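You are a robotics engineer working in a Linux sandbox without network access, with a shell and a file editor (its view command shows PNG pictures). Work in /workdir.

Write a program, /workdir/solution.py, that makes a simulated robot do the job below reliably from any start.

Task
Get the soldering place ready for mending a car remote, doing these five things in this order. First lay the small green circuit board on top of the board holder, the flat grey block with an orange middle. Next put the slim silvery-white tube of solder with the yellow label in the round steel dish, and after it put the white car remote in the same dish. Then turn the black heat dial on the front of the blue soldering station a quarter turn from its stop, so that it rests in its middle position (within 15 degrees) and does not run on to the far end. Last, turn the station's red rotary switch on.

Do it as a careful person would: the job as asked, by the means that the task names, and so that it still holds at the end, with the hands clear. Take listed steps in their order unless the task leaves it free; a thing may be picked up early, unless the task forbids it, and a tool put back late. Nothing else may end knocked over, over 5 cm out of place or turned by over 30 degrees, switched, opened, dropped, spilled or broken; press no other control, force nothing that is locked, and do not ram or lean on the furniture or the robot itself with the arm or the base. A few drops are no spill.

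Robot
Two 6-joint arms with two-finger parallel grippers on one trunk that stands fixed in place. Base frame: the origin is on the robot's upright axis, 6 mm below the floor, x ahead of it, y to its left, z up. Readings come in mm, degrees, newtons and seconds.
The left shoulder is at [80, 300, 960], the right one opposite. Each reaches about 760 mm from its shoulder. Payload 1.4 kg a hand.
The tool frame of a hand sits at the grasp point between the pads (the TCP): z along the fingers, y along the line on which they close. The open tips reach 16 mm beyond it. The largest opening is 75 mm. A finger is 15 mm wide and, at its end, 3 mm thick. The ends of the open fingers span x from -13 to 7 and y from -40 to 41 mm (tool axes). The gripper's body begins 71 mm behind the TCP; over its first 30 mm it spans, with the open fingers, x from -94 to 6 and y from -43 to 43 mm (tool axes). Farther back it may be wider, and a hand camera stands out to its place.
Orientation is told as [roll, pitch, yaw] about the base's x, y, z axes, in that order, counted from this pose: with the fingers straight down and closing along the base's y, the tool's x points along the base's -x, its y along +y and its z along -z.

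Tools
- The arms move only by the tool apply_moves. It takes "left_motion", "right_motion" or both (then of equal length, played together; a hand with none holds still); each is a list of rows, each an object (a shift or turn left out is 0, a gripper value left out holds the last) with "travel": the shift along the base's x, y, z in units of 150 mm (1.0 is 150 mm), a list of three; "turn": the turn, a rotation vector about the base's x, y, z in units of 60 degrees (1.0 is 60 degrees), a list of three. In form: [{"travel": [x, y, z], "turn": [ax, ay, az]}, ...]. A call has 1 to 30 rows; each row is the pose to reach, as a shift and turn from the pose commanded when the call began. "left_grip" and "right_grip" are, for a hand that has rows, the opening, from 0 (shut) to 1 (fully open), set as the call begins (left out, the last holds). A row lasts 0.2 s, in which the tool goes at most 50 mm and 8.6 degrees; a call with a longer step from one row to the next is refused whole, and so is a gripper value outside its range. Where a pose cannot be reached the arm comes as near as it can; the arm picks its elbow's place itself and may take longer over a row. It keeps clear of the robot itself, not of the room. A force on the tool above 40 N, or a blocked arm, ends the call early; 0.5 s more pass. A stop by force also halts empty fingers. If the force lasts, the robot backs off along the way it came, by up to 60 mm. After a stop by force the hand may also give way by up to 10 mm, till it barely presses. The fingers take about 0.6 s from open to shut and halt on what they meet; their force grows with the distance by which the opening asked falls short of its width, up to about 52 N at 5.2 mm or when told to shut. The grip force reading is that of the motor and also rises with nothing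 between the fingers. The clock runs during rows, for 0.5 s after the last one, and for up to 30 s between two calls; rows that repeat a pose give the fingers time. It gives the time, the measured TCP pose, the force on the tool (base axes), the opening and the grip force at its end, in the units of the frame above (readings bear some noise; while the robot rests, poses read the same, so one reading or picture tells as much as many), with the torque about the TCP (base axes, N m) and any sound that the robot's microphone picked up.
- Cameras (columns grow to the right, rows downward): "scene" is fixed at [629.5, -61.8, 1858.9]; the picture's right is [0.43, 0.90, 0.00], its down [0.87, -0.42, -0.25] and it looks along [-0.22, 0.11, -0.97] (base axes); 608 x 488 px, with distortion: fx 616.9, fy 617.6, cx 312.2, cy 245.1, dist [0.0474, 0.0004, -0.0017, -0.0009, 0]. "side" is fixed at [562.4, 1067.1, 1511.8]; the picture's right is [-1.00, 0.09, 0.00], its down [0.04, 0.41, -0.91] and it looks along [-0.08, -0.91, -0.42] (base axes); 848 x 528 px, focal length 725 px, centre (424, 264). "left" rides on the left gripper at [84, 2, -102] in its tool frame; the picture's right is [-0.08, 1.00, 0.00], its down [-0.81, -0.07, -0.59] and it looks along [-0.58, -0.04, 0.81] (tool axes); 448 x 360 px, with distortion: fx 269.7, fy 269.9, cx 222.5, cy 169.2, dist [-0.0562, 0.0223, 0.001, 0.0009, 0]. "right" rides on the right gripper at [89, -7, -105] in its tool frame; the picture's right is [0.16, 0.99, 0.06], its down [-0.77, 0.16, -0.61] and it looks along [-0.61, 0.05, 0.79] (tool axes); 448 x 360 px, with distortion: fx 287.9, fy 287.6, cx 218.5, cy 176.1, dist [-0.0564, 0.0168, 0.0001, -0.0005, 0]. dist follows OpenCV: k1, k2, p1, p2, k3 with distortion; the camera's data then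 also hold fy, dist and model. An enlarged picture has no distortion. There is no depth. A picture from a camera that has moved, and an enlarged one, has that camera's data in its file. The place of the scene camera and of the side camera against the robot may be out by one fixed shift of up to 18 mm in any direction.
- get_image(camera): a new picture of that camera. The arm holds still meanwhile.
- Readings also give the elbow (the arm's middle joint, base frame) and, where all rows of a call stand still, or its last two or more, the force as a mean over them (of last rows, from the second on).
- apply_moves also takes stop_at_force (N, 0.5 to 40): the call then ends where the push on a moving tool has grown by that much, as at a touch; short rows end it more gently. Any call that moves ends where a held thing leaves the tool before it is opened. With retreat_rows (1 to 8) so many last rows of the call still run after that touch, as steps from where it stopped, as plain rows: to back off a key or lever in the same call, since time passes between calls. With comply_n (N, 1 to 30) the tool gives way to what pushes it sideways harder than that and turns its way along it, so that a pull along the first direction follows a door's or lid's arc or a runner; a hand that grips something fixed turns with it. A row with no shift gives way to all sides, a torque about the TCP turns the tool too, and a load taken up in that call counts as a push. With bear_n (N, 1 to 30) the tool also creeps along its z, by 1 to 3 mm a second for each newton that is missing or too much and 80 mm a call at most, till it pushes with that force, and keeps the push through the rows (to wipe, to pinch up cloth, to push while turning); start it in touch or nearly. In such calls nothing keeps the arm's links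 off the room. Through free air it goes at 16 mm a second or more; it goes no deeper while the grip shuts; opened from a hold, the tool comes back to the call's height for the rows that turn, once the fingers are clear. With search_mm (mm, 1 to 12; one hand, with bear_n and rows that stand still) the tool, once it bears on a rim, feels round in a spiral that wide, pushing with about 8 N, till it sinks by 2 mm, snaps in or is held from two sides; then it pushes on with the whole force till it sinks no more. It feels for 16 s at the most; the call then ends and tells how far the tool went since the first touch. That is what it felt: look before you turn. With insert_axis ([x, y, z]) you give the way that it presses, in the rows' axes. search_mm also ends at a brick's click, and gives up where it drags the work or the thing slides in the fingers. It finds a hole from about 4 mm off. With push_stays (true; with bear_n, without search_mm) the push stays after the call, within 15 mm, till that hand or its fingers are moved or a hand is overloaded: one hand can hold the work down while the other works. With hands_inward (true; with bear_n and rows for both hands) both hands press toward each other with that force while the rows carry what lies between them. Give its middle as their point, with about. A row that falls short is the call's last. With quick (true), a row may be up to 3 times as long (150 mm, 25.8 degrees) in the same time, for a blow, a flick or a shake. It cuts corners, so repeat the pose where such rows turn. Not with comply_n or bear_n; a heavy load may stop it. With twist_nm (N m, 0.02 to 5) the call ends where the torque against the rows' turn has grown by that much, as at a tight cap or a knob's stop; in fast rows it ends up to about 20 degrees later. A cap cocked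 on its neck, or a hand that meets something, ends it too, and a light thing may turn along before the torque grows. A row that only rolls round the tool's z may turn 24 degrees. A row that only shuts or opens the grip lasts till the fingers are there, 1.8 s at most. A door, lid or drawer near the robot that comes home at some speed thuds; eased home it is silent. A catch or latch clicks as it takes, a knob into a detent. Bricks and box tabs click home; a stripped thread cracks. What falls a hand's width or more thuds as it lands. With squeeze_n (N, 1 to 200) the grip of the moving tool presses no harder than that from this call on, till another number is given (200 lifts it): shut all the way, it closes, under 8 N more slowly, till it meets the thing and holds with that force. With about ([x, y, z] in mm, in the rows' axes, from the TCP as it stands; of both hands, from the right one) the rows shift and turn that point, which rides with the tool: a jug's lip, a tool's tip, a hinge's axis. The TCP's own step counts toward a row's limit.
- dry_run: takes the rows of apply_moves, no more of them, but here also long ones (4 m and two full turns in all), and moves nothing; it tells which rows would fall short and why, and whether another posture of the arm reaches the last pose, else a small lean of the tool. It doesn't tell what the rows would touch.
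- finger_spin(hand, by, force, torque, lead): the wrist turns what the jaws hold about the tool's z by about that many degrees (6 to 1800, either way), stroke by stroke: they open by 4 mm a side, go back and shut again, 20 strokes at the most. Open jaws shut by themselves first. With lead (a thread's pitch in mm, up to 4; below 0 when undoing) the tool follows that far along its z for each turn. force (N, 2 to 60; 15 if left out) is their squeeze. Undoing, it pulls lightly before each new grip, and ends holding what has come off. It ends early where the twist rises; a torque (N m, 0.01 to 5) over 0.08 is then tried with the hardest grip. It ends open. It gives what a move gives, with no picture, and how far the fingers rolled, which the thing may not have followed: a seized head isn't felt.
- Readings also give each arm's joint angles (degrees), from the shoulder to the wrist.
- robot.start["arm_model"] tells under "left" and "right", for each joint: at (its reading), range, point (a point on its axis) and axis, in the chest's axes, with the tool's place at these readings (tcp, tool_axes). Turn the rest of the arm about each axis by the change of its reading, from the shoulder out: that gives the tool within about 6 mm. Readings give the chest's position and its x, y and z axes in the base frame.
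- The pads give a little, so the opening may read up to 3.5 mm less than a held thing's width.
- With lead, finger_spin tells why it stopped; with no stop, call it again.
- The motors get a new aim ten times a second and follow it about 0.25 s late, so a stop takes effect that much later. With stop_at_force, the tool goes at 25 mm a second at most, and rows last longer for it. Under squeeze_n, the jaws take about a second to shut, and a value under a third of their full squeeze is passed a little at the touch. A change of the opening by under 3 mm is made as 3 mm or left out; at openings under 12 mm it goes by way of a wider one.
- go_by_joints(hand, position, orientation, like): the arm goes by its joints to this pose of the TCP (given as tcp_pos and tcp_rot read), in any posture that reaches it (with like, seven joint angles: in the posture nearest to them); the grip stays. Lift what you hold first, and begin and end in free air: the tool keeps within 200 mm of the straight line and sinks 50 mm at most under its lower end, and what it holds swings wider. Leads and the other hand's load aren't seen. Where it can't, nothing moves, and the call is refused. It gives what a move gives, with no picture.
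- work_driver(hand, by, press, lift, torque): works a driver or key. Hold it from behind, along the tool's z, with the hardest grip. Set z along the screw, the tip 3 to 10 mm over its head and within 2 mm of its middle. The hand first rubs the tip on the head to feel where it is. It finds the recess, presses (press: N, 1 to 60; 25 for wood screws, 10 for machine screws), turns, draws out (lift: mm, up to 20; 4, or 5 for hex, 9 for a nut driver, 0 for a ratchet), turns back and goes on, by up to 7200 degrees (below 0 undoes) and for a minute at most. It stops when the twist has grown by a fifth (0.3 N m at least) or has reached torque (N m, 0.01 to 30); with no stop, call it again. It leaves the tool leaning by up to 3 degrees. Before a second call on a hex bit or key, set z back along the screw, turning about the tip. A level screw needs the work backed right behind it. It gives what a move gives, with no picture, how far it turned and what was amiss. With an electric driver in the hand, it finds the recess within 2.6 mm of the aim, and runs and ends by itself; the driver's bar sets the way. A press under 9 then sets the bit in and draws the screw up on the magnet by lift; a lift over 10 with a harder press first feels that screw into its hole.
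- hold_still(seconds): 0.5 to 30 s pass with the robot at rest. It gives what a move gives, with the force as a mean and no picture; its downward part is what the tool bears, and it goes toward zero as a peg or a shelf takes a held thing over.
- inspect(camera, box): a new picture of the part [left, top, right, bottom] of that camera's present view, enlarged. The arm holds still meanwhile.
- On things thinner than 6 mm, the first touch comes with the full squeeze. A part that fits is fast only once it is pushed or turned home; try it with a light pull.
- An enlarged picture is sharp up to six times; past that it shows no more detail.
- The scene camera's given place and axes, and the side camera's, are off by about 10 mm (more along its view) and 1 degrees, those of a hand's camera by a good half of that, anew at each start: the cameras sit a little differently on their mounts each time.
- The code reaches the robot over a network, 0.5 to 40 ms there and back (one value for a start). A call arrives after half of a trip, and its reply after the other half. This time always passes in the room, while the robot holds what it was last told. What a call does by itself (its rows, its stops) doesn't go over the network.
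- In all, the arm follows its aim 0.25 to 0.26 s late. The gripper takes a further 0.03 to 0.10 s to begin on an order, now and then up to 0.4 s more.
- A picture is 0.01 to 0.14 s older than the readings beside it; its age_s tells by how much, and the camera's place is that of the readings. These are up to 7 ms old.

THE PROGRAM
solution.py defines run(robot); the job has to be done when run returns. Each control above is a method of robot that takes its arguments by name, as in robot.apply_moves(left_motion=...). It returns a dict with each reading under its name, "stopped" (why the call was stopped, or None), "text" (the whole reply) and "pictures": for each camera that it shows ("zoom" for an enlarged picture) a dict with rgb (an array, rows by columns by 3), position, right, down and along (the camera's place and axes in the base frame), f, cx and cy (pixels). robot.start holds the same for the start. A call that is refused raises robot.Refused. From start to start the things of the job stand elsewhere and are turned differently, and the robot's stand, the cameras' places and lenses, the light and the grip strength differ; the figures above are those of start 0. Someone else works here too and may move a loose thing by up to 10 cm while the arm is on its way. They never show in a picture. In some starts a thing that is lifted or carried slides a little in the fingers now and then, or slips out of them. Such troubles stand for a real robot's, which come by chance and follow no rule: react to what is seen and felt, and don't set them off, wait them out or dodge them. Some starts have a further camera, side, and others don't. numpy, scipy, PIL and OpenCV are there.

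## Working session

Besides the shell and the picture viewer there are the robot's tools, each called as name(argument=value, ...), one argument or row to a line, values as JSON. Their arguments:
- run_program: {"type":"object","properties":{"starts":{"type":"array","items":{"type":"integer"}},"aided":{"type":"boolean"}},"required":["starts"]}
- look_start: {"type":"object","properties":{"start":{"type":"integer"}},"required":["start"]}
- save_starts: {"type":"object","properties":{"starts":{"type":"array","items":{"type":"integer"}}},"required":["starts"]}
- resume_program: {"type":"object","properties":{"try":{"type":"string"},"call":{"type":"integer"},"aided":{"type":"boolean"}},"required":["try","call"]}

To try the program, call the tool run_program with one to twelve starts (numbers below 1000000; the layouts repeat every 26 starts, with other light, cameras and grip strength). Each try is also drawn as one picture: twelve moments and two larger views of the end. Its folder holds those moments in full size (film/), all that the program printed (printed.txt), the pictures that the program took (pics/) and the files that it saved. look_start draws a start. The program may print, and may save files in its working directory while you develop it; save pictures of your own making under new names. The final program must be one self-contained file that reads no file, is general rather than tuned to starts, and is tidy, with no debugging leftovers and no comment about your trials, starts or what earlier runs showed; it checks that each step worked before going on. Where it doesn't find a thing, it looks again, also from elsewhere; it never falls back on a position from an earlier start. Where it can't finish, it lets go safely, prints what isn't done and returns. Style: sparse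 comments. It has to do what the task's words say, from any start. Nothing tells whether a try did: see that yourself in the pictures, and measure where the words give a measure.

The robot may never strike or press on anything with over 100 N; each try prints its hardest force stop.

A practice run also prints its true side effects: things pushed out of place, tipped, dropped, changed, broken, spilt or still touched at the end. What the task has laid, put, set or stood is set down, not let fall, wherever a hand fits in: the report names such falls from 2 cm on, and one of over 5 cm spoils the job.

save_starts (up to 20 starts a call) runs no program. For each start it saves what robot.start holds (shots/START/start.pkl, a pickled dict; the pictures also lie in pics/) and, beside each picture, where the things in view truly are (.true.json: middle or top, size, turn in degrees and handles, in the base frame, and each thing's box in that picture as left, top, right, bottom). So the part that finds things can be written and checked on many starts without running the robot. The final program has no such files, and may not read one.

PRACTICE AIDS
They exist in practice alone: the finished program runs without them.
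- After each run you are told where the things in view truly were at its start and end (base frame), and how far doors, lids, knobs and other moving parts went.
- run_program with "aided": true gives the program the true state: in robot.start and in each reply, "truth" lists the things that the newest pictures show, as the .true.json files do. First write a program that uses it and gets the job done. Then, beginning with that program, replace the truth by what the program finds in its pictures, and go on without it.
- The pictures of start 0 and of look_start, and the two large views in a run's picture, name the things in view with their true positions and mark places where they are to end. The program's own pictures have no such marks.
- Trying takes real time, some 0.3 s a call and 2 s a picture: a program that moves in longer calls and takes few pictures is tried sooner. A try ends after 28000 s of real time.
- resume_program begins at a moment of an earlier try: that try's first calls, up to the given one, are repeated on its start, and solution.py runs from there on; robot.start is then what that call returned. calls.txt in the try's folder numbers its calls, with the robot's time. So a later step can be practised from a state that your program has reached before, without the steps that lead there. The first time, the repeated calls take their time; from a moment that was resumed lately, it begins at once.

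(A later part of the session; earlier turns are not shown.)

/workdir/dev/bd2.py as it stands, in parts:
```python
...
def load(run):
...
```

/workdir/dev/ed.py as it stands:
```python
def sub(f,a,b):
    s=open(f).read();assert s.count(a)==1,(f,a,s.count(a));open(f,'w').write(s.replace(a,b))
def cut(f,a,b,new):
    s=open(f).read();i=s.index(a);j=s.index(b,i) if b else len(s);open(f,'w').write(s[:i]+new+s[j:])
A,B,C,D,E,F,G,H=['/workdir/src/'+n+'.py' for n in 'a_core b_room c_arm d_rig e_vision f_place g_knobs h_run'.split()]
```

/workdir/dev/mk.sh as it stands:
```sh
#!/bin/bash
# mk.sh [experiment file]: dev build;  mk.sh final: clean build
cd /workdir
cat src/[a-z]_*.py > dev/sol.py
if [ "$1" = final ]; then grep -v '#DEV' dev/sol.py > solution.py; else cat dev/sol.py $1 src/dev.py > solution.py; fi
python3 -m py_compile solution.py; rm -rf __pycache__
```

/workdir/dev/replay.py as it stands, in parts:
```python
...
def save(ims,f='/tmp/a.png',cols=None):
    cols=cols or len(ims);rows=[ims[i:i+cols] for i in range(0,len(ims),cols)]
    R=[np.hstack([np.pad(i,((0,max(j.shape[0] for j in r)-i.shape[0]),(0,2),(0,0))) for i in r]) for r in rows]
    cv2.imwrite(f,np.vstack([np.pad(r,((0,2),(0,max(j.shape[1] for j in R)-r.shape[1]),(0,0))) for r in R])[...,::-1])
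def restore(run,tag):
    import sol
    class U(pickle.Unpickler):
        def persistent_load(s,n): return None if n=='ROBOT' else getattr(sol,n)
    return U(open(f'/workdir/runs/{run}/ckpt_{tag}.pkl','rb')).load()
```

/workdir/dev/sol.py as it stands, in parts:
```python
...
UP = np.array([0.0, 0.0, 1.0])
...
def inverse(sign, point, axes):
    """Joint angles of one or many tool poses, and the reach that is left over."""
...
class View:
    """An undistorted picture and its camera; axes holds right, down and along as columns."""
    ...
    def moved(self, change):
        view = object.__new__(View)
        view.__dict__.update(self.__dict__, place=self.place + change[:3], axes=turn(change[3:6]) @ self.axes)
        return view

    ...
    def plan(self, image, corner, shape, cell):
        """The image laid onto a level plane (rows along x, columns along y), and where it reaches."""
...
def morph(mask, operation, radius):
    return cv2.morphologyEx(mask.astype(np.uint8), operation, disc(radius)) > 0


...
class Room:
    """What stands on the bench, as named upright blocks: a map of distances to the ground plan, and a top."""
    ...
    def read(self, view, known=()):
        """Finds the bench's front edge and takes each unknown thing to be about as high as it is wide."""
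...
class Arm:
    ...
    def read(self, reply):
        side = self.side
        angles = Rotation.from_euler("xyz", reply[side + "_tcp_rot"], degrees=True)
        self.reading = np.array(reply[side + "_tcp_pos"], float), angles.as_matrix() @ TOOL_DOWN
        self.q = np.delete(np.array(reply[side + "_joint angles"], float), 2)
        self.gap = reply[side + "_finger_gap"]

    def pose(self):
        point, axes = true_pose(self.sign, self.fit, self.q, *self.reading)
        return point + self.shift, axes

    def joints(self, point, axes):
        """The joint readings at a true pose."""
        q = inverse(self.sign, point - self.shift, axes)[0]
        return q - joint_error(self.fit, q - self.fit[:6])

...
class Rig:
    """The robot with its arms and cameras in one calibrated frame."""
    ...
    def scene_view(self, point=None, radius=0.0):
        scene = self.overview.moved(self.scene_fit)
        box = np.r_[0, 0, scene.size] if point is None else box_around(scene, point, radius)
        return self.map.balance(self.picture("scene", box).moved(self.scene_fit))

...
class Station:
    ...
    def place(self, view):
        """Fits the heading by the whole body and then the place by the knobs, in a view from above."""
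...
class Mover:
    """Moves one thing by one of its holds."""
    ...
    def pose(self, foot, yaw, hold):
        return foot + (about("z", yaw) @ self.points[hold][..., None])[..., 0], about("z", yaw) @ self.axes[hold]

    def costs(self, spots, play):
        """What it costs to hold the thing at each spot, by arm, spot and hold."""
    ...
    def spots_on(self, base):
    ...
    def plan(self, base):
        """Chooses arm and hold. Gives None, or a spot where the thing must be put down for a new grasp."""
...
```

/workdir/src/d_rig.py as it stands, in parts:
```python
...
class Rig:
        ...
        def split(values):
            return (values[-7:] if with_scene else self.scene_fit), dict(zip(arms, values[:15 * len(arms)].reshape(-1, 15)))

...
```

View /tmp/a.png

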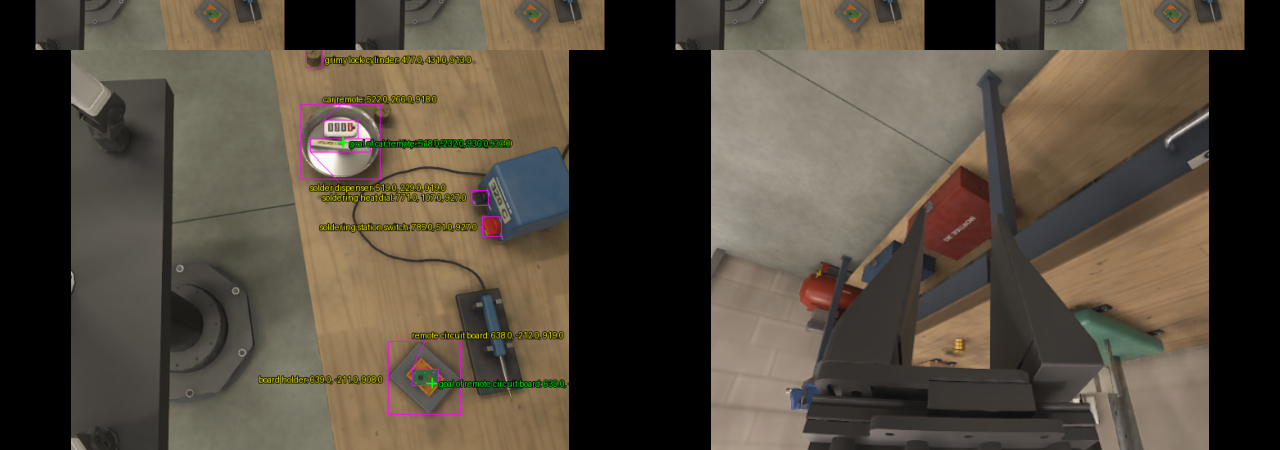

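```bash
cd /workdir && python3 - <<'EOF'
import sys;sys.path.insert(0,'/workdir/dev')
import pickle,sol,numpy as np,glob
from sol import *
np.set_printoptions(suppress=True,precision=1,linewidth=200)
class U(pickle.Unpickler):
    def persistent_load(s,n): return None if n=='ROBOT' else getattr(sol,n)
for r in ['041_start224','027_start198']:
    p=U(open(f'/workdir/runs/{r}/ckpt_1.pkl','rb')).load();pl=p.place;h=pl.holder
    print(r,h.foot,h.yaw,pl.rig.bench)
    m=Mover(pl,pl.board);sp=m.spots_on(h);arm=pl.rig.arms[1]
    point,axes=m.pose(sp.feet[:1,None],sp.yaws[:1,None],slice(None));point=point[0];axes=axes[0]
    c=m.costs(sp,6)[1,0]
    for k in range(len(point)):
        lo,hi=point[k]-4*UP,point[k]+sp.hover*UP
        s1,s2=inverse(arm.sign,lo,axes[k])[1],inverse(arm.sign,hi,axes[k])[1]
        if max(s1,s2)>-12: print(k,m.widths[k],axes[k][:,2].round(2),round(s1,1),round(s2,1),arm.joints(lo,axes[k]),arm.joints(hi,axes[k]),c[k])
EOF
grep -l "travel lift" runs/0[234]*/printed.txt | wc -l; grep -H "travel lift" runs/03[68]*/printed.txt runs/041*/printed.txt | sed 's/runs.//;s/.printed.txt//' | tr '\n' ';'
```

```text
041_start224 [ 637.6 -218.8  897.6] -46.56515691529185 897.6009087310008
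12 26.0 [ 0.5 -0.5 -0.7] -11.1 -23.8 [ 15.7  65.8  18.1  72.  124.8  53.7] [ 15.7  62.7  18.1  75.1 124.8  53.7] inf
13 26.0 [ 0.5 -0.5 -0.7] 4.1 -8.3 [ 17.3  61.2  28.9  62.4 130.3  52.8] [ 17.3  63.3  18.1  71.2 130.3  52.8] inf
25 44.0 [ 0.4  0.4 -0.8] 1.9 -11.4 [  4.   61.7  24.2  63.6  66.5 -34.6] [  4.   61.5  18.1  70.   66.5 -34.6] inf
26 44.0 [ 0.5  0.5 -0.7] 24.0 10.8 [  2.7  49.7  49.5  45.3  62.6 -33.5] [  2.7  52.   38.   54.6  62.6 -33.5] 228.897880609301
27 44.0 [ 0.5  0.5 -0.7] 46.1 33.2 [  1.5  43.8  63.2  32.4  58.6 -32. ] [  1.5  43.9  55.8  39.7  58.6 -32. ] 182.5
28 26.0 [ 0.3 -0.4 -0.9] 3.3 -8.2 [  19.6   63.7   27.4   74.4  115.7 -118.1] [  19.6   64.9   18.1   82.5  115.7 -118.1] inf
29 26.0 [ 0.3 -0.3 -0.9] -9.9 -21.9 [  18.    67.3   18.1   82.5  110.1 -118.4] [  18.    64.1   18.1   85.7  110.1 -118.4] inf
42 44.0 [ 0.4  0.3 -0.9] 47.2 34.9 [ -0.3  44.6  63.8  47.9  68.2 139.4] [ -0.3  44.4  56.8  55.   68.2 139.4] inf
43 44.0 [ 0.3  0.3 -0.9] 26.8 14.1 [  0.9  49.7  51.5  59.5  72.5 139.1] [  0.9  51.3  41.3  68.2  72.5 139.1] inf
44 44.0 [ 0.2  0.2 -0.9] 5.9 -7.0 [  2.1  58.7  31.9  74.5  76.7 139.2] [  2.1  62.2  18.1  84.8  76.7 139.2] inf
027_start198 [ 637.1 -218.6  899.1] -46.551860562205206 899.0580730419381
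12 26.0 [ 0.5 -0.5 -0.7] -11.2 -24.0 [ 15.8  65.9  17.9  72.  124.9  53.8] [ 15.8  62.8  17.9  75.2 124.9  53.8] inf
13 26.0 [ 0.5 -0.5 -0.7] 4.0 -8.5 [ 17.5  61.5  28.5  62.6 130.4  52.9] [ 17.5  63.4  17.9  71.2 130.4  52.9] inf
25 44.0 [ 0.4  0.4 -0.8] 1.8 -11.6 [  4.2  62.   23.8  63.8  66.6 -34.5] [  4.2  61.7  17.9  70.   66.6 -34.5] inf
26 44.0 [ 0.5  0.5 -0.7] 23.9 10.7 [  2.9  49.9  49.3  45.4  62.6 -33.5] [  2.9  52.2  37.6  54.7  62.6 -33.5] 19.07625228814274
27 44.0 [ 0.5  0.5 -0.7] 46.0 33.1 [  1.6  43.9  63.   32.4  58.7 -31.9] [  1.6  44.   55.5  39.8  58.7 -31.9] 16.0
28 26.0 [ 0.3 -0.4 -0.9] 3.2 -8.4 [  19.7   63.9   27.1   74.6  115.8 -118. ] [  19.7   65.1   17.9   82.5  115.8 -118. ] inf
29 26.0 [ 0.3 -0.3 -0.9] -10.0 -22.1 [  18.2   67.4   17.9   82.6  110.1 -118.3] [  18.2   64.2   17.9   85.8  110.1 -118.3] inf
42 44.0 [ 0.4  0.3 -0.9] 47.2 34.8 [ -0.2  44.7  63.7  47.9  68.3 139.4] [ -0.2  44.6  56.6  55.1  68.3 139.4] inf
43 44.0 [ 0.3  0.3 -0.9] 26.7 13.9 [  1.   49.8  51.3  59.6  72.6 139.1] [  1.   51.5  41.   68.3  72.6 139.1] inf
44 44.0 [ 0.2  0.2 -0.9] 5.9 -7.2 [  2.3  58.9  31.6  74.6  76.8 139.2] [  2.3  62.3  17.9  84.9  76.8 139.2] inf
47
036_start200:   travel lift 9.0 clear 7.0;036_start206:   travel lift 10.0 clear -32.0;036_start206:   travel lift 14.0 clear -39.0;036_start206:   travel lift 11.0 clear -10.0;036_start209:   travel lift 9.0 clear -5.0;036_start210:   travel lift 12.0 clear -44.0;036_start212:   travel lift 11.0 clear -28.0;036_start213:   travel lift 13.0 clear -32.0;036_start213:   travel lift 11.0 clear -25.0;036_start213:   travel lift 12.0 clear -36.0;036_start213:   travel lift 10.0 clear -44.0;036_start214:   travel lift 13.0 clear -6.0;036_start214:   travel lift 9.0 clear -25.0;038_start236:   travel lift 11.0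 clear -40.0;038_start236:   travel lift 14.0 clear -37.0;038_start240:   travel lift 9.0 clear -56.0;038_start240:   travel lift 11.0 clear -15.0;041_start219:   travel lift 10.0 clear -26.0;041_start219:   travel lift 10.0 clear -50.0;041_start219:   travel lift 9.0 clear 13.0;041_start220:   travel lift 11.0 clear 12.0;041_start220:   travel lift 11.0 clear 24.0;041_start221:   travel lift 9.0 clear -12.0;041_start222:   travel lift 10.0 clear -3.0;041_start222:   travel lift 13.0 clear 31.0;041_start223:   travel lift 12.0 clear -20.0;041_start223:   travel lift 11.0 clear -8.0;041_start223:   travel lift 12.0 clear -12.0;041_start224:   travel lift 9.0 clear -27.0;041_start228:   travel lift 11.0 clear -33.0;041_start228:   travel lift 12.0 clear -25.0;041_start228:   travel lift 16.0 clear -27.0;041_start230:   travel lift 11.0 clear 30.0;
```

```bash
cd /workdir && cat src/b_room.py; cat dev/rm1.py
```

```text
# ---------------------------------------------------------------- clearance

def finger_balls(gap):
    """Balls (x, y, z, radius in tool axes) that cover both fingers."""
    slices = [(14, -5, 4, 1.7, 3), (8, -9.5, 4, 2.3, 3), (0, -16, 3.5, 3, 4), (-9, -22, 3, 4, 4), (-19, -30, 2, 5.2, 4),
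              (-32, -42, 0, 7.5, 4), (-50, -84, -4, 11, 6)]
    return np.array([[x, side * (gap / 2 + radius), z, radius] for z, low, high, radius, count in slices
                     for x in np.linspace(low, high, count) for side in (-1, 1)])


def body_balls(mount):
    """Balls that cover the gripper's plate, its motors and the camera on its rod."""
    camera = mount.place - 17 * mount.axes[:, 2]
    balls = [[x, y, -73, 10] for x in np.linspace(-87, -1, 5) for y in np.linspace(-34, 34, 4)]
    balls += [[-FINGER_OFFSET, 0, z, 30] for z in (-100, -125, -150, -175)] + [[-80, 0, -96, 16]]
    return np.array(balls + [[x, camera[1], camera[2], 7] for x in np.linspace(0, camera[0] - 20, 6)] + [[*camera, 16.5]])


class Room:
    """What stands on the bench, as named upright blocks: a map of distances to the ground plan, and a top."""

    CELL = 2.0
    CORNER, SHAPE = np.array([100.0, -760.0]), (450, 760)
    KINDS = ("leads", 4, 5), ("small things", 22, 38), ("large things", 52, 70), ("machines", 120, 185)

    def __init__(self, bench):
        self.bench, self.blocks = bench, {}
        self.front = np.zeros(2)

    def draw(self, outline):
        cells = np.round(8 * (outline[:, 1::-1] - self.CORNER[::-1]) / self.CELL).astype(np.int32)
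        return cv2.fillConvexPoly(np.zeros(self.SHAPE, np.uint8), cv2.convexHull(cells), 1, shift=3) > 0

    def depth(self, mask):
        return self.CELL * np.minimum(cv2.distanceTransform(mask.astype(np.uint8), cv2.DIST_L2, 5), 1e3)

    def put(self, name, mask, top):
        self.blocks[name] = self.depth(~mask) - self.depth(mask), top

    def enter(self, thing):
        hull = thing.hull()
        self.put(thing.name, self.draw(hull), hull[:, 2].max())
        if thing.hollow:
            self.put(thing.name, self.draw(hull) & (self.blocks[thing.name][0] > -7), hull[:, 2].max())

    def read(self, view, known=()):
        """Finds the bench's front edge and takes each unknown thing to be about as high as it is wide."""
        layers = np.dstack([tones(view.rgb), view.wood]).astype(np.float32)
        layers, seen = view.plan(layers, np.r_[self.CORNER, self.bench], self.SHAPE, self.CELL)
        wood = seen & (layers[..., 3] > 0.5)
        top = largest(morph(morph(wood, cv2.MORPH_CLOSE, 3), cv2.MORPH_OPEN, 6))
        self.find_front(top)
        dark = blur(layers[..., 0] * top, 70) / (blur(top, 70) + 1e-6) - layers[..., 0]
        yellow = blur(layers[..., 2] - layers[..., 1], 1.5)
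        inland = self.inland(self.CORNER + self.CELL * np.moveaxis(np.indices(self.SHAPE), 0, -1))
        strange = seen & (inland > 16) & (~wood | (dark > 0.33) | (yellow > np.median(yellow[top]) + 0.08))
        unseen, vacant = ~seen & (inland > 70), inland > 0
        for thing in known:
            hull = thing.hull()
            height = np.ptp(hull[:, 2])
            self.enter(thing)
            strange &= ~morph(self.draw(view.on_level(view.project(hull), self.bench)), cv2.MORPH_DILATE, 3 + height / 8)
            unseen &= self.blocks[thing.name][0] > 2 * height
            vacant &= self.blocks[thing.name][0] > 100
        strange = morph(strange | unseen, cv2.MORPH_CLOSE, 6)
        for name, least, height in self.KINDS:
            if name == "machines":  # their polished walls mirror the wood
                strange |= vacant & (self.depth(self.depth(~strange) < 60) > 59)
            strange &= self.depth(self.depth(strange) < least / 2) < 0.7 * least
            self.put(name, strange, self.bench + height)

    def find_front(self, top):
        columns = np.flatnonzero(top.any(0))
        x, y = (self.CORNER + self.CELL * np.c_[top.argmax(0)[columns], columns]).T
        lines = [np.polyfit(y[[i, j]], x[[i, j]], 1) for i, j in itertools.combinations(range(0, len(x), 25), 2)]
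        self.front = max(lines, key=lambda line: np.sum(np.abs(np.polyval(line, y) - x) < 4) * (abs(line[0]) < 0.4))

    def inland(self, points):
        return points[..., 0] - np.polyval(self.front, points[..., 1])

    def distance(self, points, without=()):
        nearest = np.full(points.shape[:-1], 1e3) if "bench" in without else points[..., 2] - self.bench
        cells = np.round((points[..., :2] - self.CORNER) / self.CELL).astype(int)
        cells = np.ravel_multi_index((cells[..., 0], cells[..., 1]), self.SHAPE, mode="clip")
        for name, (distances, top) in self.blocks.items():
            if name not in without:
                nearest = np.minimum(nearest, block_distance(distances.ravel()[cells], points[..., 2] - top))
        return nearest

    def clearance(self, arm, point, axes, gap, touching=(), without=()):
        """The hand's least distance from the room; fingers and load may meet the blocks named in touching."""
        middles, radii = arm.balls(point, axes, gap)
        fine = radii < 6
        return np.minimum((self.distance(middles[..., fine, :], (*touching, *without)) - radii[fine]).min(-1),
                          (self.distance(middles[..., ~fine, :], without) - radii[~fine]).min(-1))


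def block_distance(aside, above):
    return np.where((aside > 0) & (above > 0), np.hypot(aside, above), np.maximum(aside, above))


import sys
from replay import *
ims=[]
for run in sys.argv[1:]:
    p=restore(run,'3'); room=p.place.room; rig=p.rig
    log=pickle.load(open(f'/workdir/runs/{run}/log.pkl','rb'))
    ov=[View(o['pictures']['zoom'],True).moved(rig.scene_fit) for n,kw,o in log if n=='inspect' and kw['camera']=='scene' and kw['box'][0]==0 and kw['box'][1]==0 and kw['box'][2]>=rig.overview.size[0]-1][3]
    im,_=ov.plan(ov.rgb,np.r_[Room.CORNER,room.bench],Room.SHAPE,Room.CELL)
    im=np.clip(im*1.5,0,255).astype(np.uint8)
    for name,c in (('leads',(0,255,0)),('small things',(0,255,255)),('large things',(255,255,0)),('machines',(255,0,0))):
        cs=cv2.findContours((room.blocks[name][0]<0).astype(np.uint8),cv2.RETR_LIST,cv2.CHAIN_APPROX_NONE)[0]
        cv2.drawContours(im,cs,-1,c,1)
    ims.append(im[::-1,::-1])
save(ims,cols=2)
```

```bash
cd /workdir/dev && cat > rm2.py <<'EOF'
import sys
from replay import *
ims=[]
for a in sys.argv[1:]:
    run,ck=a.split(':')
    p=restore(run,ck); room=p.place.room; rig=p.rig
    n0=[int(l.split()[2]) for l in open(f'/workdir/runs/{run}/printed.txt') if l.startswith('checkpoint '+ck)][0]
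    log=pickle.load(open(f'/workdir/runs/{run}/log.pkl','rb'))[:n0+1]
    ov=[View(o['pictures']['zoom'],True).moved(rig.scene_fit) for n,kw,o in log if n=='inspect' and kw['camera']=='scene' and kw['box'][0]==0 and kw['box'][1]==0 and kw['box'][2]>=rig.overview.size[0]-1][-1]
    im,_=ov.plan(ov.rgb,np.r_[Room.CORNER,room.bench],Room.SHAPE,Room.CELL)
    im=np.clip(im*1.5,0,255).astype(np.uint8)
    for name,c in (('leads',(0,255,0)),('small things',(0,255,255)),('large things',(255,255,0)),('machines',(255,0,0))):
        cs=cv2.findContours((room.blocks[name][0]<0).astype(np.uint8),cv2.RETR_LIST,cv2.CHAIN_APPROX_NONE)[0]
        cv2.drawContours(im,cs,-1,c,1)
    ims.append(im[::-1,::-1])
save(ims,'/tmp/a.png',cols=2)
EOF
python3 rm2.py 041_start224:1 027_start198:1; grep -n "def calibrate" -A42 ../src/d_rig.py; grep -n "def survey_poses" -A16 ../src/d_rig.py
```

```text
116:    def calibrate(self):
117-        room = Room(self.bench)
118-        for arm in self.arms:
119-            arm.park(room)
120-        self.tiles = self.scene_tiles()
121-        self.redraw_map()
122-        room.read(self.scene_view())
123-        for arm in self.arms:
124-            views, matched = [], 0
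125-            for pose in self.survey_poses(arm):
126-                arm.travel(room, *pose, gap=FULL_GAP, margin=40)
127-                views.append(self.hand_view(arm))
128-                if (matched >= 2 and self.match(arm, views[-1], False)) or self.match(arm, views[-1], True):
129-                    matched += 1
130-                    self.adjust(self.arms, True)
131-                    self.redraw_map()
132-            arm.park(room)
133-            if matched < 2:
134-                raise Trouble(f"the {arm.side} hand's camera does not recognise the bench")
135-            for percentile in (80, 100):
136-                tips = find_fingertips(views, arm.mount, percentile)
137-                if tips is not None:
138-                    self.tips.setdefault(arm, tips)
139-        self.adjust(self.arms, True)
140-        self.redraw_map()
141-        print('scene', self.scene_fit.round(1), len(self.tips))  #DEV
142-
143-
144-def box_around(view, point, radius):
145-    half = radius * view.lens[0, 0] / np.linalg.norm(point - view.place) / view.size[1]
146-    half = view.size * np.clip(half, 0.085, 0.49)
147-    middle = np.clip(view.project(point), half, view.size - half)
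148-    return np.r_[middle - half, middle + half]
149-
150-
151-def finger_mask(view, arm, margin):
152-    """The pixels that the fingers, their plate and their load hide in their own camera."""
153-    point, axes = arm.pose()
154-    fingers, body = finger_balls(arm.gap), body_balls(arm.mount)
155-    levels = np.unique(fingers[:, 2])
156-    groups = [fingers[np.isin(fingers[:, 2], pair) & (side * fingers[:, 1] > 0)]
157-              for pair in zip(levels, levels[1:]) for side in (-1, 1)] + [body[body[:, 2] > -80], arm.load]
158-    ring = heading(np.arange(0.0, 360, 45)) @ view.axes.T
105:    def survey_poses(self, arm):
106-        for x, y, aside in SURVEY_POSES:
107-            point = np.array([x, y * arm.sign, self.bench + 120])
108-            axes = hand_axes(bearing(point - arm_base(arm.sign)) + aside * arm.sign, np.arange(5.0, 60, 2))
109-            usable = arm.reaches(point, axes, 10, 5)
110-            if usable.any():
111-                yield point, axes[usable.argmax()]
112-
113-    def redraw_map(self):
114-        self.map = GrainMap([tile.moved(self.scene_fit) for tile in self.tiles], self.bench)
115-
116-    def calibrate(self):
117-        room = Room(self.bench)
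118-        for arm in self.arms:
119-            arm.park(room)
120-        self.tiles = self.scene_tiles()
121-        self.redraw_map()
```

View /tmp/a.png

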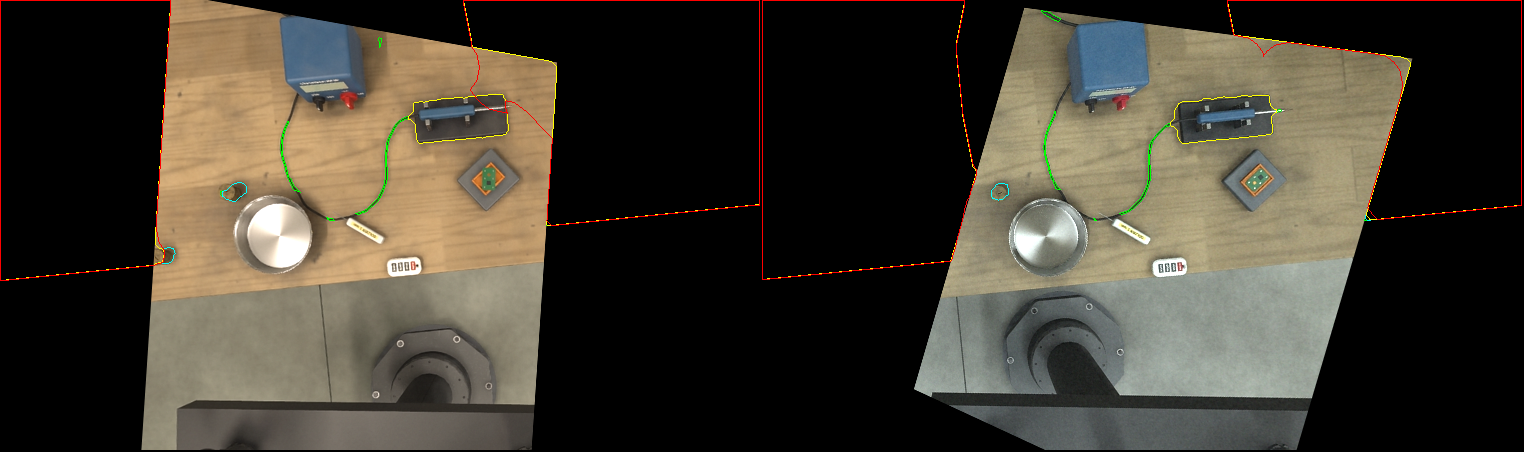

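```bash
cd /workdir/dev && cat > /tmp/t.py <<'EOF'
import sys;sys.path.insert(0,'/workdir/dev')
from replay import *
import sol,inspect,textwrap
run,ck='041_start224','1'
p=restore(run,ck); pl=p.place; rig=p.rig
n0=[int(l.split()[2]) for l in open(f'/workdir/runs/{run}/printed.txt') if l.startswith('checkpoint '+ck)][0]
log=pickle.load(open(f'/workdir/runs/{run}/log.pkl','rb'))[:n0+1]
ov=[View(o['pictures']['zoom'],True).moved(rig.scene_fit) for n,kw,o in log if n=='inspect' and kw['camera']=='scene' and kw['box'][0]==0 and kw['box'][1]==0 and kw['box'][2]>=rig.overview.size[0]-1][-1]
print(inspect.getsource(Rig.scene_view))
class R:
    def inspect(s,**kw): return [o for n,kw,o in log if n=='inspect' and kw['camera']=='scene' and kw['box'][0]==0 and kw['box'][1]==0 and kw['box'][2]>=rig.overview.size[0]-1][-1]
rig.robot=R();ov=rig.scene_view()
src=textwrap.dedent(inspect.getsource(Room.read))
for m in (0,80,100,120):
    d={};exec(src.replace('> 2 * height',f'> max(2 * height, {m})'),vars(sol),d);Room.read=d['read']
    pl.room=Room(rig.bench);pl.room.read(ov,[pl.station,*pl.loose])
    mv=Mover(pl,pl.board);print(m,mv.costs(mv.spots_on(pl.holder),6).min((0,2)).round())
EOF
python3 /tmp/t.py
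```

```text
    def scene_view(self, point=None, radius=0.0):
        scene = self.overview.moved(self.scene_fit)
        box = np.r_[0, 0, scene.size] if point is None else box_around(scene, point, radius)
        return self.map.balance(self.picture("scene", box).moved(self.scene_fit))

0 [182. 205. 205. 372. 216. 215. 182. 205. 205. 372. 216. 215.]
80 [ 99. 205. 205. 289. 216. 215.  99. 205. 205. 289. 216. 215.]
100 [ 19. 205. 205. 209. 216. 215.  19. 205. 205. 209. 216. 215.]
120 [ 16. 205. 205. 206. 216. 215.  16. 205. 205. 206. 216. 215.]
```

```bash
cd /workdir && cat > /tmp/ed1.py <<'EOF'
exec(open('dev/ed.py').read())
sub(B,'morph(strange | unseen, cv2','morph(strange | (unseen & vacant), cv2')
EOF
python3 /tmp/ed1.py && dev/mk.sh && cp dev/sol.py data/sol_042.py && cd dev && (timeout 550 python3 smoke.py 4 > /tmp/smoke.txt 2>&1; grep -E -A8 "Traceback" /tmp/smoke.txt | head -30; tail -3 /tmp/smoke.txt | cut -c1-200)
```

```text
      haul [ 90. -52.  -0.] [ 0. -0.  0.] 4.0
      haul [113. -65.   0.] [ 0. -0.  0.] 4.0
   displaced [0. 0.] [0. 0.] [742.  25. 934.] -1 []
```

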